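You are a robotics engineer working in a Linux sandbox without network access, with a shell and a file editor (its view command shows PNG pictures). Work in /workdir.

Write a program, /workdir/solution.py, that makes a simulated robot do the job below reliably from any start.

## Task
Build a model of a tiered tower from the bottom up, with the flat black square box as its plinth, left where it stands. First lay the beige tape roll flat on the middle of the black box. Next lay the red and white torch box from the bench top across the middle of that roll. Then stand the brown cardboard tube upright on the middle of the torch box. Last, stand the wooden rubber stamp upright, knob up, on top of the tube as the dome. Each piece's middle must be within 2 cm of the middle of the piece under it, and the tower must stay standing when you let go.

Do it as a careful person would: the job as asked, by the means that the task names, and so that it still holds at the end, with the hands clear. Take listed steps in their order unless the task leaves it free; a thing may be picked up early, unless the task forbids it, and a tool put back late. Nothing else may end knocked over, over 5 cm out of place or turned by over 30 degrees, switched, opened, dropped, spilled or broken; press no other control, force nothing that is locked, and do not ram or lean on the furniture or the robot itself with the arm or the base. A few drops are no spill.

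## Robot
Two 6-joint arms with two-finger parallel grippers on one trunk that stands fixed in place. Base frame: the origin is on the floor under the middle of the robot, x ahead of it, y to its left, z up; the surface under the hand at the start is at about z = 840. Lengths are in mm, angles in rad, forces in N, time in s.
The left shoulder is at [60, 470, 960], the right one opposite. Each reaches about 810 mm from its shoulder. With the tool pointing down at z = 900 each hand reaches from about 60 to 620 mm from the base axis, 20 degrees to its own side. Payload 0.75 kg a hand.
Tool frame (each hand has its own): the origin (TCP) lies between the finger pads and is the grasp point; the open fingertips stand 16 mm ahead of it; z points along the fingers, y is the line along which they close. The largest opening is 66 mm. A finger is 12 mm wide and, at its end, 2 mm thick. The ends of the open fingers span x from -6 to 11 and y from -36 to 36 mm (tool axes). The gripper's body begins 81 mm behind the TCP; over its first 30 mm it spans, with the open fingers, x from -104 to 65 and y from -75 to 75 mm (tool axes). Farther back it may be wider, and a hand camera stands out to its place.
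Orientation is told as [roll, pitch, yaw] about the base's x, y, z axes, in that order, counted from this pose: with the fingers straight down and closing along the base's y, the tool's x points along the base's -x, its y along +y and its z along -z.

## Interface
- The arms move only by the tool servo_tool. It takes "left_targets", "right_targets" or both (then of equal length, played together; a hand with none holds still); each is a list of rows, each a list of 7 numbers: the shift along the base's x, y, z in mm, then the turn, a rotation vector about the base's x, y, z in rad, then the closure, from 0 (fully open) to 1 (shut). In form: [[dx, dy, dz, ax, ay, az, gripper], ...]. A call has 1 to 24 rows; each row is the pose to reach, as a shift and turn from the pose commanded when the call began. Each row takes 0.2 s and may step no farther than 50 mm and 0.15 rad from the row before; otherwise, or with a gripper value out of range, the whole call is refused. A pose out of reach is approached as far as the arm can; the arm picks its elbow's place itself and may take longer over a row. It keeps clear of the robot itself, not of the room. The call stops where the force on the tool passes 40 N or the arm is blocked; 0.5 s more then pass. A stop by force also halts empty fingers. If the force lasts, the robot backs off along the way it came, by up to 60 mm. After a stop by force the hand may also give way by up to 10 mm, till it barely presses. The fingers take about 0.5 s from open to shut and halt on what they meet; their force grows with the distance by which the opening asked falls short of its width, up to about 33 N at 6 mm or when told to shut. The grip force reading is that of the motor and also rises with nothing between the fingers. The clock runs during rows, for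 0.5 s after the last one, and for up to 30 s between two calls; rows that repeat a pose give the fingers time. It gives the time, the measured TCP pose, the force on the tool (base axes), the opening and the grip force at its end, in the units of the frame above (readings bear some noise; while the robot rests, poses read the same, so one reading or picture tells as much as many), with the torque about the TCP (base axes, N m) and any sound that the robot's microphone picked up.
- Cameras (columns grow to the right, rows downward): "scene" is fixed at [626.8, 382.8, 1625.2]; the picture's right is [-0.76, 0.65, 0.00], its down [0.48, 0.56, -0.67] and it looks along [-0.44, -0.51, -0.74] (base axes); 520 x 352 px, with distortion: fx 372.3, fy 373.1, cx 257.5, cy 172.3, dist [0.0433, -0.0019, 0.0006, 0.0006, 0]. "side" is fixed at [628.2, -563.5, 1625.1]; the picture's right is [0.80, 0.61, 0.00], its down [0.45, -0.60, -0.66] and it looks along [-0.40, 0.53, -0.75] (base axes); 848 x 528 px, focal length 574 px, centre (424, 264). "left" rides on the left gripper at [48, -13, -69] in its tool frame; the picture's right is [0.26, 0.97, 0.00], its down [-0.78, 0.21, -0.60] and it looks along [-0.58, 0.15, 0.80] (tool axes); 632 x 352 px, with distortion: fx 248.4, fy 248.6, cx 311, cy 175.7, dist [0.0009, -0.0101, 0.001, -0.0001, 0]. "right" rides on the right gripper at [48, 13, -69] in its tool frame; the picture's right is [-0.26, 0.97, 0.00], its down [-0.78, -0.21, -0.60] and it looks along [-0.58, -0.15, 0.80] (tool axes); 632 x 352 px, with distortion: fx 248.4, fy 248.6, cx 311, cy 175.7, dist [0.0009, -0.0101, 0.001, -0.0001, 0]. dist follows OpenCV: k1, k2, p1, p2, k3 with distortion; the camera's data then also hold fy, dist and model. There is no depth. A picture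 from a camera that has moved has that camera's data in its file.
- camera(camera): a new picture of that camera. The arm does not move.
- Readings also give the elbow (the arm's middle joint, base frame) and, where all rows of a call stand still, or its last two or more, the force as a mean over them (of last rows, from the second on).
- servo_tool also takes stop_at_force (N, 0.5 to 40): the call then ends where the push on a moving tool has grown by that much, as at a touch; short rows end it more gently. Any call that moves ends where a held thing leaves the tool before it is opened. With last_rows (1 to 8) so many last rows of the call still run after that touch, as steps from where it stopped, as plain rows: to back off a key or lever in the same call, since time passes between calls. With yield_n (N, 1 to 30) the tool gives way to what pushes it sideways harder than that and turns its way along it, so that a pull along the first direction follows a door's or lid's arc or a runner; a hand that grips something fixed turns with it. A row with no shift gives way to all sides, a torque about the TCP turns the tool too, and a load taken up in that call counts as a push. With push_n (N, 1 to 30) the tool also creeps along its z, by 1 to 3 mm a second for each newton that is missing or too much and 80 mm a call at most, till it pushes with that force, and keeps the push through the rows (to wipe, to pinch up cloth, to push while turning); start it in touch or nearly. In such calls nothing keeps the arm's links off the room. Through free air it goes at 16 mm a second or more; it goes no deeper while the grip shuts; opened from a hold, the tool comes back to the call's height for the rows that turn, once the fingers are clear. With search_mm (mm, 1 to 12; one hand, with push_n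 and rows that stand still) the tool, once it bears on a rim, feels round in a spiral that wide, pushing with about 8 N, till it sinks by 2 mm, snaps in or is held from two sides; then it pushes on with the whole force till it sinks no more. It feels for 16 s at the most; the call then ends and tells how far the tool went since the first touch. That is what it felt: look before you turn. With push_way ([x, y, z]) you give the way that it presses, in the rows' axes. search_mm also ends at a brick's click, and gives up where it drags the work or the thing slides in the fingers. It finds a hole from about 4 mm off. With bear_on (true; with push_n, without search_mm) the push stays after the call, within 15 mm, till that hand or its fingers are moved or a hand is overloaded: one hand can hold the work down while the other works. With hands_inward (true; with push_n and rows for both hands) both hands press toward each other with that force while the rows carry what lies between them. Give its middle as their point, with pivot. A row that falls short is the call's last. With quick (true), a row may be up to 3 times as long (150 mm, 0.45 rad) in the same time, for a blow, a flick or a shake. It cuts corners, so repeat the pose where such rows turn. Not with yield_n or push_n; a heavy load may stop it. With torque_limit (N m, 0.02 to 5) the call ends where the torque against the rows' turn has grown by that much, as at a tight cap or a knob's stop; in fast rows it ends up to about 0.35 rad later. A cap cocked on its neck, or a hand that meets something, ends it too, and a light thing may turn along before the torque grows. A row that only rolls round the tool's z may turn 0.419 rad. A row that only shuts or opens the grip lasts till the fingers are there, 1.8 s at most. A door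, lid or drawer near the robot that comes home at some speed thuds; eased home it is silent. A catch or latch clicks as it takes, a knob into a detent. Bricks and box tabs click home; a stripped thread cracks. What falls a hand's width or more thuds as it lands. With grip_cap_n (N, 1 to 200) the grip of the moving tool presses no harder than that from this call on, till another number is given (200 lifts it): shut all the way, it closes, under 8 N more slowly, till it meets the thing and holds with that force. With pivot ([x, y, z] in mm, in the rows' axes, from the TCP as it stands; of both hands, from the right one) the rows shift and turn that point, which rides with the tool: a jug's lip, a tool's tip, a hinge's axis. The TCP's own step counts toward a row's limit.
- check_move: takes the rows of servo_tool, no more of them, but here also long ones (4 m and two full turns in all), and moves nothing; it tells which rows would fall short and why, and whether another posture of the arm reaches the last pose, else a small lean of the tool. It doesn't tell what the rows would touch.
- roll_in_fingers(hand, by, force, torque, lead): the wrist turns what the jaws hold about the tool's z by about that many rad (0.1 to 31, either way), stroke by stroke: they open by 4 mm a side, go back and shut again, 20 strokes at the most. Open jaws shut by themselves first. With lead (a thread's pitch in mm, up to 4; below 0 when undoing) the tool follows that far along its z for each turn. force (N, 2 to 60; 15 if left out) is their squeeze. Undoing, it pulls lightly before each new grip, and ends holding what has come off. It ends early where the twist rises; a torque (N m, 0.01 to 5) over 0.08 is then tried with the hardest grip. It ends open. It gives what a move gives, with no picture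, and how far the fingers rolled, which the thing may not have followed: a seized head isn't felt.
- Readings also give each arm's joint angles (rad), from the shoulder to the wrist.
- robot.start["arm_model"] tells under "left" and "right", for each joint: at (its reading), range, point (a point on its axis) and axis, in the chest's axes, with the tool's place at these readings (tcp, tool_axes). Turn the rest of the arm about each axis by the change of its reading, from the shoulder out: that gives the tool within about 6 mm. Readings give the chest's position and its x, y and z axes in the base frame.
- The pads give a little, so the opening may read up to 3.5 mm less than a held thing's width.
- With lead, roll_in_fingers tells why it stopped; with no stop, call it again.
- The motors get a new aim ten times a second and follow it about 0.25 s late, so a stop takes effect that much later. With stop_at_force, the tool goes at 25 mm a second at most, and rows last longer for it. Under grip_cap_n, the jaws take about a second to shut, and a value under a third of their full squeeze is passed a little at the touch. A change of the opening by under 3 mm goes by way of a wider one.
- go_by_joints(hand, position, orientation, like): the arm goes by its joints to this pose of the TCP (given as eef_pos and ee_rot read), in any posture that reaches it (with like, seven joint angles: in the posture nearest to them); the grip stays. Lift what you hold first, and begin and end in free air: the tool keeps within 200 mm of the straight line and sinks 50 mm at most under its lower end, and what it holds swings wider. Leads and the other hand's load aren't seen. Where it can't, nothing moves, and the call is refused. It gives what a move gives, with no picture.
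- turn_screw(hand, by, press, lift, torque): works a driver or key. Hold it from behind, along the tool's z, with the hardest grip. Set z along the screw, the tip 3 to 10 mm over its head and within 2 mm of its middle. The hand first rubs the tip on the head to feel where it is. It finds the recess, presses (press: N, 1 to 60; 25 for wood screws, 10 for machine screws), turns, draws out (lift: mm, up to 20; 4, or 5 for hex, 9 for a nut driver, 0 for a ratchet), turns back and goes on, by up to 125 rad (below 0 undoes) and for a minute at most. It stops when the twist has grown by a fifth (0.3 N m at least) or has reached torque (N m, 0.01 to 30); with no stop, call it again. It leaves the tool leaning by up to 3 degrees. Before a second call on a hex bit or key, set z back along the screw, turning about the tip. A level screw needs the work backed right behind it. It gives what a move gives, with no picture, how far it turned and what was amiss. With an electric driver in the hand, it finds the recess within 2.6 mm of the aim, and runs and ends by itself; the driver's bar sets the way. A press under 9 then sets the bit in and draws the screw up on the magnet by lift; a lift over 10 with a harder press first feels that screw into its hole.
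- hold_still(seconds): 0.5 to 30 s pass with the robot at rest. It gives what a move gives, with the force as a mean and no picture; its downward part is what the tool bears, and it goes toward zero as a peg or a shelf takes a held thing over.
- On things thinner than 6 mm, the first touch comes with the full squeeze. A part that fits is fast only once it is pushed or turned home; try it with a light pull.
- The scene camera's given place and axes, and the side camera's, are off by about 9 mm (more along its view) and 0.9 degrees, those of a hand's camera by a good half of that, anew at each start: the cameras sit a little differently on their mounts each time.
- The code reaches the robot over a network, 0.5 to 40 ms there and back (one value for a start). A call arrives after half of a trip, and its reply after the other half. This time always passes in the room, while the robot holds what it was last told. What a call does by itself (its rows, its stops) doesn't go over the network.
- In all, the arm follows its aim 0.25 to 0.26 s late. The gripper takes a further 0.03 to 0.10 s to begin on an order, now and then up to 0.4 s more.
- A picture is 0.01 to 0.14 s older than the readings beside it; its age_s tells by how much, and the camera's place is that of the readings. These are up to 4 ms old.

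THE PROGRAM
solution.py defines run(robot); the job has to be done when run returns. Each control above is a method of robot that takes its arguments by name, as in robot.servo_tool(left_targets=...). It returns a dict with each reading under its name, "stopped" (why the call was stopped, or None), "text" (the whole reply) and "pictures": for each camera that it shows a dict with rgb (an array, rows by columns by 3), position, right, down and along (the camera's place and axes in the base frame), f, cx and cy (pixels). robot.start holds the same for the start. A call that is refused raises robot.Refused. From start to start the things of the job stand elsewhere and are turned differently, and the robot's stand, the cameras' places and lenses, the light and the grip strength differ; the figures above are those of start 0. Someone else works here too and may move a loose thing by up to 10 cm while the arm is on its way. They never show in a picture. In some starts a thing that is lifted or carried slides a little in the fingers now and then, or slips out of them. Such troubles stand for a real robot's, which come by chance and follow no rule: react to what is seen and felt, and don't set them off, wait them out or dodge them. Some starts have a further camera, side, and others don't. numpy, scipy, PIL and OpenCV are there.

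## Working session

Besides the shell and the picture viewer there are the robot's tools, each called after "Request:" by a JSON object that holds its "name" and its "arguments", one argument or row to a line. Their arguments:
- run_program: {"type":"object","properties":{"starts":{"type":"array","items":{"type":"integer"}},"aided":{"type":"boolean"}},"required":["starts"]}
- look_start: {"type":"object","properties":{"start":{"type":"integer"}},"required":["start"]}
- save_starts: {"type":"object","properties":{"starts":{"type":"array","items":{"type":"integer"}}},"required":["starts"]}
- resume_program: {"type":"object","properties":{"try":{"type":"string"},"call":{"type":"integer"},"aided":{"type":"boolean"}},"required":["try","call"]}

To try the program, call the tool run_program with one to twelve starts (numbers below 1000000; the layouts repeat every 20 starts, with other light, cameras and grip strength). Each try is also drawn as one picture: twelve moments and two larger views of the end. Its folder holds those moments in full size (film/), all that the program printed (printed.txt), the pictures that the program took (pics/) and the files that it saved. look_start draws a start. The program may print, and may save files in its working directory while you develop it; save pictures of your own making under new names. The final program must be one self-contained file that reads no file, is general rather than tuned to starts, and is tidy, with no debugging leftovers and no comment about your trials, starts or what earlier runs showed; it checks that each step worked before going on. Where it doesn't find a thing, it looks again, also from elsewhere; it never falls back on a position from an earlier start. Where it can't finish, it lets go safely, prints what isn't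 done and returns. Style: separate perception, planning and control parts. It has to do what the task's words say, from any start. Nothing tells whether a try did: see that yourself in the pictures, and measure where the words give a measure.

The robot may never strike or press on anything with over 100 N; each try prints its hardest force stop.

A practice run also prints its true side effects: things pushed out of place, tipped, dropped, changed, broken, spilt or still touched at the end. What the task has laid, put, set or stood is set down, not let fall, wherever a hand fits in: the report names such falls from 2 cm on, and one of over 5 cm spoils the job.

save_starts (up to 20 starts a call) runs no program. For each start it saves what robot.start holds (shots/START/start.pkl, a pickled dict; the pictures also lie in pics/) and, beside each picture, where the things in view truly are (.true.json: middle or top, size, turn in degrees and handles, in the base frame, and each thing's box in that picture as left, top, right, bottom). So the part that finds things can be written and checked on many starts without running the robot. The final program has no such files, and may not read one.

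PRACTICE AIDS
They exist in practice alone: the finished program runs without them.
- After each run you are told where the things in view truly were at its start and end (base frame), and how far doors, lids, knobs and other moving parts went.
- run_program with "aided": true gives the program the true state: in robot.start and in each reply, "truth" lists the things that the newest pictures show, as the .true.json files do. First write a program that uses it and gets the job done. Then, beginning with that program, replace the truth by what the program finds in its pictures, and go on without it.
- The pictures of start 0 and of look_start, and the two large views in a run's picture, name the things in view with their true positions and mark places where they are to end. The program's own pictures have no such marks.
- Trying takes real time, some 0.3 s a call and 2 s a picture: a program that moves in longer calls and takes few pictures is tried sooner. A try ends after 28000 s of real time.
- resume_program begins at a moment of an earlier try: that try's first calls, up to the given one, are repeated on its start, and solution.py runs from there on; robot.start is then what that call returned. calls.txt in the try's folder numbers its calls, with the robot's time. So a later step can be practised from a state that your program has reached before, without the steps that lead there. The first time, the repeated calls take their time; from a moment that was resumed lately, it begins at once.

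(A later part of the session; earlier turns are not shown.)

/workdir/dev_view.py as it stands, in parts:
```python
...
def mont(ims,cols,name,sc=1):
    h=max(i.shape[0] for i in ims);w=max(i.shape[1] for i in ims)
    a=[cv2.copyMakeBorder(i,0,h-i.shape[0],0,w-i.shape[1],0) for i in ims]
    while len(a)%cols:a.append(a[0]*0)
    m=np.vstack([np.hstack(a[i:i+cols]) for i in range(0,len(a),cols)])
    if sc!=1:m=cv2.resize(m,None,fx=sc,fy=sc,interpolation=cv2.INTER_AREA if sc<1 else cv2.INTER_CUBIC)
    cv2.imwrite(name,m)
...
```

View /workdir/v/a.png

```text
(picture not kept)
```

```bash
cd /workdir && cut -c1-200 runs/006_start1/printed.txt | grep -v "^\[.*find" | sed -n 1,150p | grep -E "PLAN|fingers|_left|_right|_scene|_side" | cut -c1-210
```

```text
[   0.0 #0] 001_scene ok:  
[   0.0 #0] 002_side ok:blac,tape,torc,card,rubb  
[   0.0 #0] 003_left ok:blac,tape,card  
[   0.0 #0] 004_right ok:blac,tape,torc,rubb  
[   0.0 #0] PLAN tape roll left tilt 20 head -44 -> -90 flip False [ 0.7  0.1  2.2  0.   0.5 -0.1] [ 0.9  0.7  1.   0.2  1.2 -0.7] cpu 4.7
[  21.8 #3] 005_right ok:blac,tape,torc,card,rubb  blac[-0.4  0.4 -0.1] tape[-1.7  0.7  0.2] torc[ 0.9 -0.8 -0. ] card[-0.9  1.4  0.1] rubb[ 1.9 -0.1  0.4]
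[  27.8 #6] 006_left ok:blac,tape,card  blac[-1.   1.7 -0.1] tape[-1.6  0.8  0.3] torc[ 0.8 -0.8 -0. ] card[-0.8  1.3  0. ] rubb[ 1.8 -0.1  0.4]
[  31.4 #9] 007_left ok:blac,tape,card  blac[-0.8  1.6 -0.1] tape[-1.7  0.9  0.4] torc[ 0.8 -0.8 -0. ] card[-0.8  1.4  0. ] rubb[ 1.8 -0.1  0.4]
[  32.9 #10]   fingers left [40] -> 40.2 0.0
[  38.6 #15] 008_left ok:blac,tape,card  blac[-0.8  1.6 -0.2] tape[-1.7  0.9  0.4] torc[ 0.8 -0.8  0. ] card[-0.8  1.4  0. ] rubb[ 1.8 -0.1  0.4]
[  43.2 #19] 009_left ok:blac,tape  blac[-0.8  1.5 -0.1] tape[-1.7  0.9  0.3] torc[ 0.9 -0.8 -0. ] card[-0.9  1.5  0. ] rubb[ 1.8 -0.1  0.4]
[  45.3 #20]   fingers left [20 13  0] -> 15.7 31.1
[  48.1 #23] 010_left ok:tape  blac[-0.8  1.5 -0.1] tape[-2.4  1.1  0.2] torc[ 0.9 -0.8 -0. ] card[-0.9  1.5  0. ] rubb[ 1.8 -0.1  0.4] lean 0.3/0 inhand[15.  44.6 32.5]
[  55.1 #28] 011_right ok:blac,tape,torc,rubb  blac[-0.5  1.1 -0.1] tape[-0.6 -0.6  1.7] torc[ 0.8 -0.9  0.1] card[-0.8  1.3 -0. ] rubb[ 1.7 -0.1  0.3] lean 2.5/4 inhand[13.5 45.3 32.5]
[  55.1 #28] 012_left ok:blac,tape  blac[-0.5  1.3 -0.1] tape[-0.4 -0.5  1.5] torc[ 0.8 -0.9  0.1] card[-0.8  1.3 -0. ] rubb[ 1.7 -0.1  0.4] lean 3.1/4 inhand[12.3 45.7 31.9]
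[  63.4 #35] 013_right ok:blac,tape,torc,rubb  blac[-0.5  1.1 -0.2] tape[-0.7 -0.8  1.4] torc[ 0.8 -0.9  0.1] card[-0.8  1.3 -0. ] rubb[ 1.7 -0.1  0.4] lean 0.4/1 inhand[12.1 45.8 31.7]
[  63.4 #35] 014_left ok:blac,tape  blac[-0.5  1.1 -0.2] tape[-0.8 -0.9  1.4] torc[ 0.8 -0.9  0.1] card[-0.8  1.3 -0. ] rubb[ 1.7 -0.1  0.4] lean 0.4/1 inhand[12.  45.7 31.6]
[  68.8 #40] 015_right ok:blac,tape,torc,rubb  blac[-0.4  1.1 -0.2] tape[-0.6 -1.7  2. ] torc[ 0.7 -1.   0.2] card[-0.7  1.3 -0. ] rubb[ 1.8 -0.1  0.4] lean 0.2/1 inhand[12.  45.7 31.7]
[  68.8 #40] 016_left ok:tape  blac[-0.4  1.1 -0.2] tape[-0.6 -1.7  2.1] torc[ 0.7 -1.   0.2] card[-0.7  1.3 -0. ] rubb[ 1.7 -0.1  0.4] lean 0.2/1 inhand[12.  45.7 31.5]
[  72.6 #43] 017_right ok:blac,tape,torc,rubb  blac[-0.4  1.1 -0.2] tape[-0.6 -1.8  1.6] torc[ 0.7 -1.1  0.3] card[-0.7  1.3  0. ] rubb[ 1.8 -0.1  0.4] lean 0.4/1 inhand[12.  45.7 31.5]
[  75.8 #44]   fingers left [14. 19. 25. 40.] -> 40.6 0.0
[  79.1 #46]   fingers left [66.] -> 66.1 0.0
[  80.2 #49] 018_right ok:blac,tape,torc,rubb  blac[-0.6  0.7 -0.3] tape[0.  0.1 0.9] torc[ 0.6 -1.1  0.4] card[-0.7  1.2  0.1] rubb[ 1.7 -0.1  0.4]
[  80.2 #49] 019_left ok:blac,tape,torc  blac[-0.3  0.9 -0.3] tape[-0.4 -0.3  1.2] torc[ 0.7 -0.9  0.3] card[-0.8  1.3  0. ] rubb[1.7 0.  0.4]
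[  80.2 #49] PLAN torch box right tilt 20 head 90 -> 51 flip False [ 0.5  0.3  1.9  0.4  0.8 -1.3] [ 0.9  0.6  1.1 -0.1  1.2 -0. ] cpu 7.3
[  94.7 #52] 020_left ok:blac,tape,torc,card  blac[-0.1  0.3 -0.3] tape[-0.2  0.4  1. ] torc[ 0.7 -0.8  0.1] card[-0.8  1.4  0.1] rubb[1.7 0.2 0.4]
[  98.8 #55] 021_right ok:blac,tape,torc,rubb  blac[-0.4  0.5 -0.3] tape[-0.1  0.2  0.9] torc[ 0.6 -0.8  0.2] card[-0.7  1.3  0.1] rubb[1.5 0.  0.4]
[ 104.8 #58] 022_right ok:blac,tape,torc,card,rubb  blac[-0.2  0.6 -0.4] tape[-0.1  0.2  1. ] torc[ 0.5 -0.8  0.3] card[-0.7  1.4  0.1] rubb[1.6 0.  0.5]
[ 108.9 #61] 023_right ok:blac,tape,torc,card,rubb  blac[-0.1  0.7 -0.4] tape[-0.1  0.1  1. ] torc[ 0.6 -0.8  0.3] card[-0.7  1.4  0.1] rubb[1.6 0.  0.5]
[ 113.8 #65] 024_right ok:blac,tape,torc,rubb  blac[-0.1  0.7 -0.4] tape[-0.2  0.1  1. ] torc[ 0.6 -0.8  0.3] card[-0.7  1.4  0.1] rubb[1.6 0.1 0.5]
[ 116.6 #66]   fingers right [55 48  0] -> 49.6 32.7
[ 119.3 #69] 025_right ok:blac,tape,torc,card,rubb  blac[-0.1  0.7 -0.4] tape[-0.2  0.1  1. ] torc[-4.9 -0.1  7.7] card[-0.7  1.4  0.1] rubb[1.6 0.1 0.5] lean 6.5/0 inhand[23.3  1.4 46.4]
[ 129.7 #75] 026_left ok:blac,tape,torc,card  blac[ 0.7  0.5 -0.4] tape[-0.1  0.2  1. ] torc[0.  0.3 1.2] card[-1.1  1.7  0.2] rubb[1.9 0.4 0.5] lean 6.8/8 inhand[20.   1.6 51.6]
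[ 129.7 #75] 027_right ok:blac,torc  blac[ 0.4  0.7 -0.4] tape[-0.1  0.2  1. ] torc[ 3.2  1.5 -1.6] card[-0.9  1.7  0.2] rubb[1.8 0.3 0.6] lean 8.2/8 inhand[23.  -3.5 58.5]
[ 143.6 #83] 028_left ok:blac,tape,torc,card  blac[ 0.4  0.5 -0.4] tape[-0.1  0.4  1. ] torc[ 0.8 -1.   0.4] card[-1.   1.7  0.2] rubb[1.8 0.4 0.6] lean 0.2/0 inhand[24.3 -3.1 56.9]
[ 143.6 #83] 029_right ok:blac,tape,torc,card,rubb  blac[ 0.2  0.4 -0.4] tape[-0.1  0.4  1. ] torc[-0.1 -0.1  0.4] card[-0.9  1.7  0.2] rubb[1.6 0.3 0.6] lean 0.6/0 inhand[24.  -3.  57.8]
[ 151.3 #90] 030_left ok:blac,tape,torc,card  blac[ 0.3  0.3 -0.4] tape[-0.1  0.5  1. ] torc[ 0.6 -1.   1. ] card[-0.9  1.7  0.3] rubb[1.6 0.3 0.6] lean 0.1/0 inhand[24.  -3.3 57.8]
[ 151.3 #90] 031_right ok:blac,tape,torc,card,rubb  blac[ 0.2  0.3 -0.4] tape[-0.1  0.5  1. ] torc[ 0.  -0.3  1. ] card[-0.9  1.7  0.3] rubb[1.5 0.3 0.7] lean 0.3/0 inhand[24.1 -3.1 57.8]
[ 155.6 #93] 032_left ok:blac,tape,torc,card  blac[ 0.2  0.2 -0.4] tape[-0.1  0.5  1. ] torc[0.5 0.1 0.7] card[-0.9  1.8  0.3] rubb[1.5 0.3 0.7] lean 0.4/0 inhand[24.1 -3.3 57.7]
[ 157.8 #94]   fingers right [48. 53. 59. 66.] -> 65.8 0.1
[ 160.9 #96]   fingers right [66.] -> 65.8 0.1
[ 162.0 #99] 033_left ok:blac,tape,torc,card  blac[ 0.2  0.1 -0.4] tape[-0.1  0.6  1. ] torc[ 1.  -0.3  0.7] card[-0.9  1.8  0.3] rubb[1.5 0.3 0.7]
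[ 162.0 #99] 034_right ok:blac,tape,torc,card,rubb  blac[ 0.4 -0.1 -0.4] tape[-0.1  0.5  1. ] torc[0.2 0.2 0.8] card[-0.9  1.8  0.3] rubb[1.5 0.3 0.7]
[ 162.0 #99] PLAN cardboard tube left tilt 40 head -13 -> -54 flip False [ 0.6  0.4  1.7 -0.6  0.4  0.9] [ 1.   0.4  1.1 -0.   0.9  0. ] cpu 2.2
[ 171.0 #102] 035_right ok:blac,tape,torc,rubb  blac[ 0.5 -0.1 -0.4] tape[-0.1  0.5  1. ] torc[0.1 0.4 0.8] card[-0.9  1.8  0.3] rubb[1.5 0.2 0.7]
[ 175.2 #105] 036_left ok:blac,card  blac[ 0.5 -0.1 -0.4] tape[-0.1  0.5  1. ] torc[0.1 0.4 0.8] card[-0.9  1.8  0.4] rubb[1.5 0.2 0.7]
[ 179.6 #108] 037_left ok:blac,card  blac[ 0.4 -0.1 -0.4] tape[-0.1  0.5  1. ] torc[0.1 0.4 0.8] card[-1.   1.8  0.4] rubb[1.6 0.3 0.7]
[ 181.1 #109]   fingers left [58] -> 58.0 0.0
[ 183.8 #112] 038_left ok:blac,card  blac[ 0.4 -0.1 -0.4] tape[-0.1  0.5  1. ] torc[0.1 0.4 0.8] card[-1.   1.8  0.4] rubb[1.6 0.3 0.7]
[ 188.3 #116] 039_left ok:card  blac[ 0.4 -0.1 -0.5] tape[-0.1  0.5  1. ] torc[0.1 0.4 0.8] card[-1.   1.8  0.4] rubb[1.6 0.3 0.7]
[ 190.3 #117]   fingers left [38 31  0] -> 29.7 29.2
[ 193.1 #120] 040_left ok:card  blac[ 0.4 -0.1 -0.5] tape[-0.1  0.5  1. ] torc[0.1 0.4 0.8] card[1.2 0.9 1.3] rubb[1.6 0.3 0.7] lean 1.0/0 inhand[45.1  0.6 56. ]
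[ 201.4 #126] 041_right ok:blac,tape,torc,card,rubb  blac[ 0.5 -0.1 -0.4] tape[-0.1  0.5  1. ] torc[0.1 0.5 0.8] card[-1.3 -0.2  2. ] rubb[1.6 0.2 0.7] lean 3.8/4 inhand[49.   0.6 66.8]
[ 201.4 #126] 042_left ok:torc,card  blac[ 0.5 -0.1 -0.4] tape[-0.1  0.5  1. ] torc[0.1 0.5 0.7] card[-0.8 -0.7  2.2] rubb[1.6 0.2 0.7] lean 3.8/4 inhand[52.5  0.5 70.2]
[ 212.4 #133] 043_right ok:blac,tape,torc,card,rubb  blac[ 0.6 -0.1 -0.4] tape[-0.1  0.4  1. ] torc[0.1 0.5 0.7] card[-0.6 -0.9  2.4] rubb[1.6 0.2 0.7] lean 0.1/0 inhand[52.5  0.5 69.9]
[ 212.4 #133] 044_left ok:card  blac[ 0.6 -0.1 -0.4] tape[-0.1  0.4  1. ] torc[0.1 0.5 0.7] card[-0.7 -1.2  2.4] rubb[1.6 0.2 0.7] lean 0.1/0 inhand[51.8  0.6 70.7]
[ 221.2 #140] 045_right ok:blac,tape,torc,card,rubb  blac[ 0.6 -0.1 -0.4] tape[-0.1  0.4  1. ] torc[0.  0.6 0.7] card[-1.4 -0.6  2.5] rubb[1.6 0.2 0.7] lean 0.4/1 inhand[52.1  0.6 70.3]
[ 221.2 #140] 046_left ok:torc,card  blac[ 0.7 -0.2 -0.4] tape[-0.1  0.4  1. ] torc[0.  0.6 0.7] card[-1.  -0.6  3. ] rubb[1.6 0.1 0.6] lean 0.4/1 inhand[52.5  0.5 70.3]
[ 225.5 #143] 047_right ok:blac,tape,torc,card,rubb  blac[ 0.7 -0.2 -0.4] tape[-0.1  0.4  1. ] torc[0.  0.6 0.7] card[-0.4 -0.   2.3] rubb[1.6 0.1 0.6] lean 0.2/0 inhand[52.5  0.6 70.3]
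[ 228.8 #144]   fingers left [29. 34. 40. 58.] -> 57.5 0.0
[ 231.9 #146]   fingers left [66.] -> 65.8 0.2
[ 232.9 #149] 048_right ok:blac,tape,torc,card,rubb  blac[ 0.7 -0.1 -0.5] tape[-0.1  0.4  1. ] torc[0.  0.6 0.7] card[-0.5 -0.7  1.6] rubb[1.6 0.1 0.7]
[ 232.9 #149] 049_left ok:torc,card  blac[ 0.6 -0.2 -0.5] tape[-0.1  0.4  1. ] torc[-0.   0.6  0.7] card[-0.1 -0.2  1.7] rubb[1.5 0.1 0.7]
[ 232.9 #149] PLAN rubber stamp right tilt 50 head 59 -> 51 flip False [ 0.4  0.5  1.7  1.1  0.5 -1.6] [ 0.9  0.3  1.1 -0.   0.9 -0. ] cpu 1.6
[ 239.8 #152] 050_left ok:blac,tape,torc,card  blac[ 0.6 -0.3 -0.5] tape[-0.2  0.4  1. ] torc[-0.   0.6  0.7] card[0.1 0.1 1.6] rubb[1.5 0.1 0.7]
[ 244.2 #155] 051_right ok:blac,rubb  blac[ 0.6 -0.3 -0.5] tape[-0.1  0.4  1. ] torc[-0.   0.5  0.7] card[0.1 0.1 1.6] rubb[1.5 0.  0.7]
[ 250.3 #158] 052_right ok:blac,tape,rubb  blac[ 0.1 -0.6 -0.7] tape[0.2 0.7 1.2] torc[0.4 0.9 0.8] card[0.5 0.4 1.8] rubb[1.7 0.2 0.9]
[ 251.9 #159]   fingers right [56] -> 55.8 0.1
[ 254.7 #162] 053_right ok:blac,rubb  blac[-0.2  0.  -0.9] tape[0.5 0.1 1.3] torc[0.6 0.3 1. ] card[ 0.7 -0.2  1.9] rubb[ 1.8 -0.4  1.1]
[ 258.8 #166] 054_right ok:blac,rubb  blac[-0.4  0.3 -0.9] tape[ 0.5 -0.2  1.4] torc[ 0.7 -0.   1. ] card[ 0.8 -0.5  2. ] rubb[ 1.8 -0.7  1.3]
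[ 267.0 #171]   fingers right [37 30  0] -> 26.9 33.1
[ 270.0 #174] 055_right ok:blac,tape,rubb  blac[-0.1  0.7 -1. ] tape[ 0.2 -0.6  1.4] torc[ 0.4 -0.5  1.1] card[ 0.5 -0.9  2. ] rubb[ 0.1 -1.3  2.3] lean 1.6/2 inhand[44.4 -1.1 39.9]
[ 280.3 #179] 056_left ok:blac,tape,torc,card,rubb  blac[-0.5 -0.8 -0.8] tape[0.7 0.9 1.2] torc[0.8 1.1 0.9] card[1.  0.8 1.7] rubb[0.9 1.1 3.2] lean 1.9/4 inhand[42.8 -1.6 38.4]
[ 280.3 #179] 057_right ok:rubb  blac[-0.5 -0.8 -0.8] tape[0.7 0.9 1.2] torc[0.8 1.  0.9] card[1.  0.7 1.8] rubb[1.1 0.7 3.2] lean 3.5/4 inhand[39.4 -3.1 37.3]
[ 284.1 #183] 058_left ok:blac,tape,torc,card,rubb  blac[-0.4 -1.  -0.8] tape[0.7 1.1 1.2] torc[0.8 1.1 0.9] card[0.9 0.8 1.8] rubb[ 1.8 -0.4  3.1] lean 0.1/1 inhand[39.5 -3.2 37.4]
[ 284.1 #183] 059_right ok:rubb  blac[-0.4 -1.  -0.8] tape[0.7 1.1 1.2] torc[0.8 1.1 0.9] card[0.9 0.8 1.8] rubb[ 1.7 -0.5  3.1] lean 0.5/1 inhand[39.3 -3.2 37.4]
```

```bash
cd /workdir && python -c "
import cv2
from dev_view import mont
a=[cv2.imread(f'runs/006_start1/ov_{n}.jpg') for n in ['054_right','055_right','057_right','058_left']]
mont([cv2.resize(i[40:320,150:480],None,fx=2,fy=2,interpolation=cv2.INTER_CUBIC) for i in a],2,'v/a.png')"; grep -A14 "054_right" runs/006_start1/printed.txt | cut -c1-170
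```

```text
[ 258.8 #166] 054_right ok:blac,rubb  blac[-0.4  0.3 -0.9] tape[ 0.5 -0.2  1.4] torc[ 0.7 -0.   1. ] card[ 0.8 -0.5  2. ] rubb[ 1.8 -0.7  1.3]
[ 260.8 #167]   move right by [-0.9 -2.   0.4] err [ 0.7 -0.3 -2.1] 0.1deg dq [ -1.  -8.  15.  19. -11. -16.] eq [ -2.   6.  -1.  10.   1. -13.] F [15.8, 7.6, -5.0] op 55
[ 262.1 #168]   move right by [-0.7  0.3  2. ] err [ 0.3 -1.2 -1.7] 0.4deg dq [  2.  -5.   1. -10.  -1.  13.] eq [ -1.   1.   7.  18.  -8. -20.] F [14.1, 5.2, -8.1] op 55
[ 263.6 #169]   move right by [-0.3  1.2  1.7] err [0.6 1.5 4.3] 0.5deg dq [  1.  -1.  -7. -18.   8.  20.] eq [ -1.  -3. -11. -18.  13.  16.] F [-3.7, -1.1, -8.4] op 55.8
[ 265.0 #170]   move right by [-0.6 -1.4 -4.4] err [-0.6 -0.5 -2.1] 0.3deg dq [  1.   3.  11.  18. -13. -16.] eq [ 1.  1.  6. 10. -5. -6.] F [4.4, 2.0, 4.7] op 55.8
[ 267.0 #171]   fingers right [37 30  0] -> 26.9 33.1
[ 269.0 #172]   move right by [ 0.7 -0.8 39.7] err [1.5 2.1 0.5] 0.3deg dq [  -0.  -70.  -38. -170.   49.  195.] eq [  1.   7. -13.  -6.   6.   6.] F [-2.1, -0.3, -9.0] o
[ 270.0 #174] 055_right ok:blac,tape,rubb  blac[-0.1  0.7 -1. ] tape[ 0.2 -0.6  1.4] torc[ 0.4 -0.5  1.1] card[ 0.5 -0.9  2. ] rubb[ 0.1 -1.3  2.3] lean 1.6/2 inhand[44.4
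[ 276.7 #175]   move right by [-82.9 -59.  258.8] err [ 1.6 -2.1  5.6] 0.6deg dq [ -48. -463. -254. -458.  566.  636.] eq [ -6.   1. -17.  -1.   7.   5.] F [-0.3, 1.5, -9
[ 279.3 #176]   move right by [-29.1 215.9 -15.9] err [ 3.8  5.  -7.9] 1.1deg dq [ 561.  364. -420. -589. -121.  742.] eq [  4.  29. -24. -14.   9.  -0.] F [-13.7, -19.3,
[ 280.3 #179] 056_left ok:blac,tape,torc,card,rubb  blac[-0.5 -0.8 -0.8] tape[0.7 0.9 1.2] torc[0.8 1.1 0.9] card[1.  0.8 1.7] rubb[0.9 1.1 3.2] lean 1.9/4 inhand[42.8 -1
[ 280.3 #179] 057_right ok:rubb  blac[-0.5 -0.8 -0.8] tape[0.7 0.9 1.2] torc[0.8 1.  0.9] card[1.  0.7 1.8] rubb[1.1 0.7 3.2] lean 3.5/4 inhand[39.4 -3.1 37.3]
[ 283.1 #180]   move right by [ -3.6  -3.  -15.9] err [-1.   0.5  0. ] 0.3deg dq [-9. -2. 33. 39. 16.  1.] eq [ 4.  1. -2. -7.  4.  9.] F [15.1, 20.8, 10.6] op 24.9
[ 284.1 #183] 058_left ok:blac,tape,torc,card,rubb  blac[-0.4 -1.  -0.8] tape[0.7 1.1 1.2] torc[0.8 1.1 0.9] card[0.9 0.8 1.8] rubb[ 1.8 -0.4  3.1] lean 0.1/1 inhand[39.5
[ 284.1 #183] 059_right ok:rubb  blac[-0.4 -1.  -0.8] tape[0.7 1.1 1.2] torc[0.8 1.1 0.9] card[0.9 0.8 1.8] rubb[ 1.7 -0.5  3.1] lean 0.5/1 inhand[39.3 -3.2 37.4]
```

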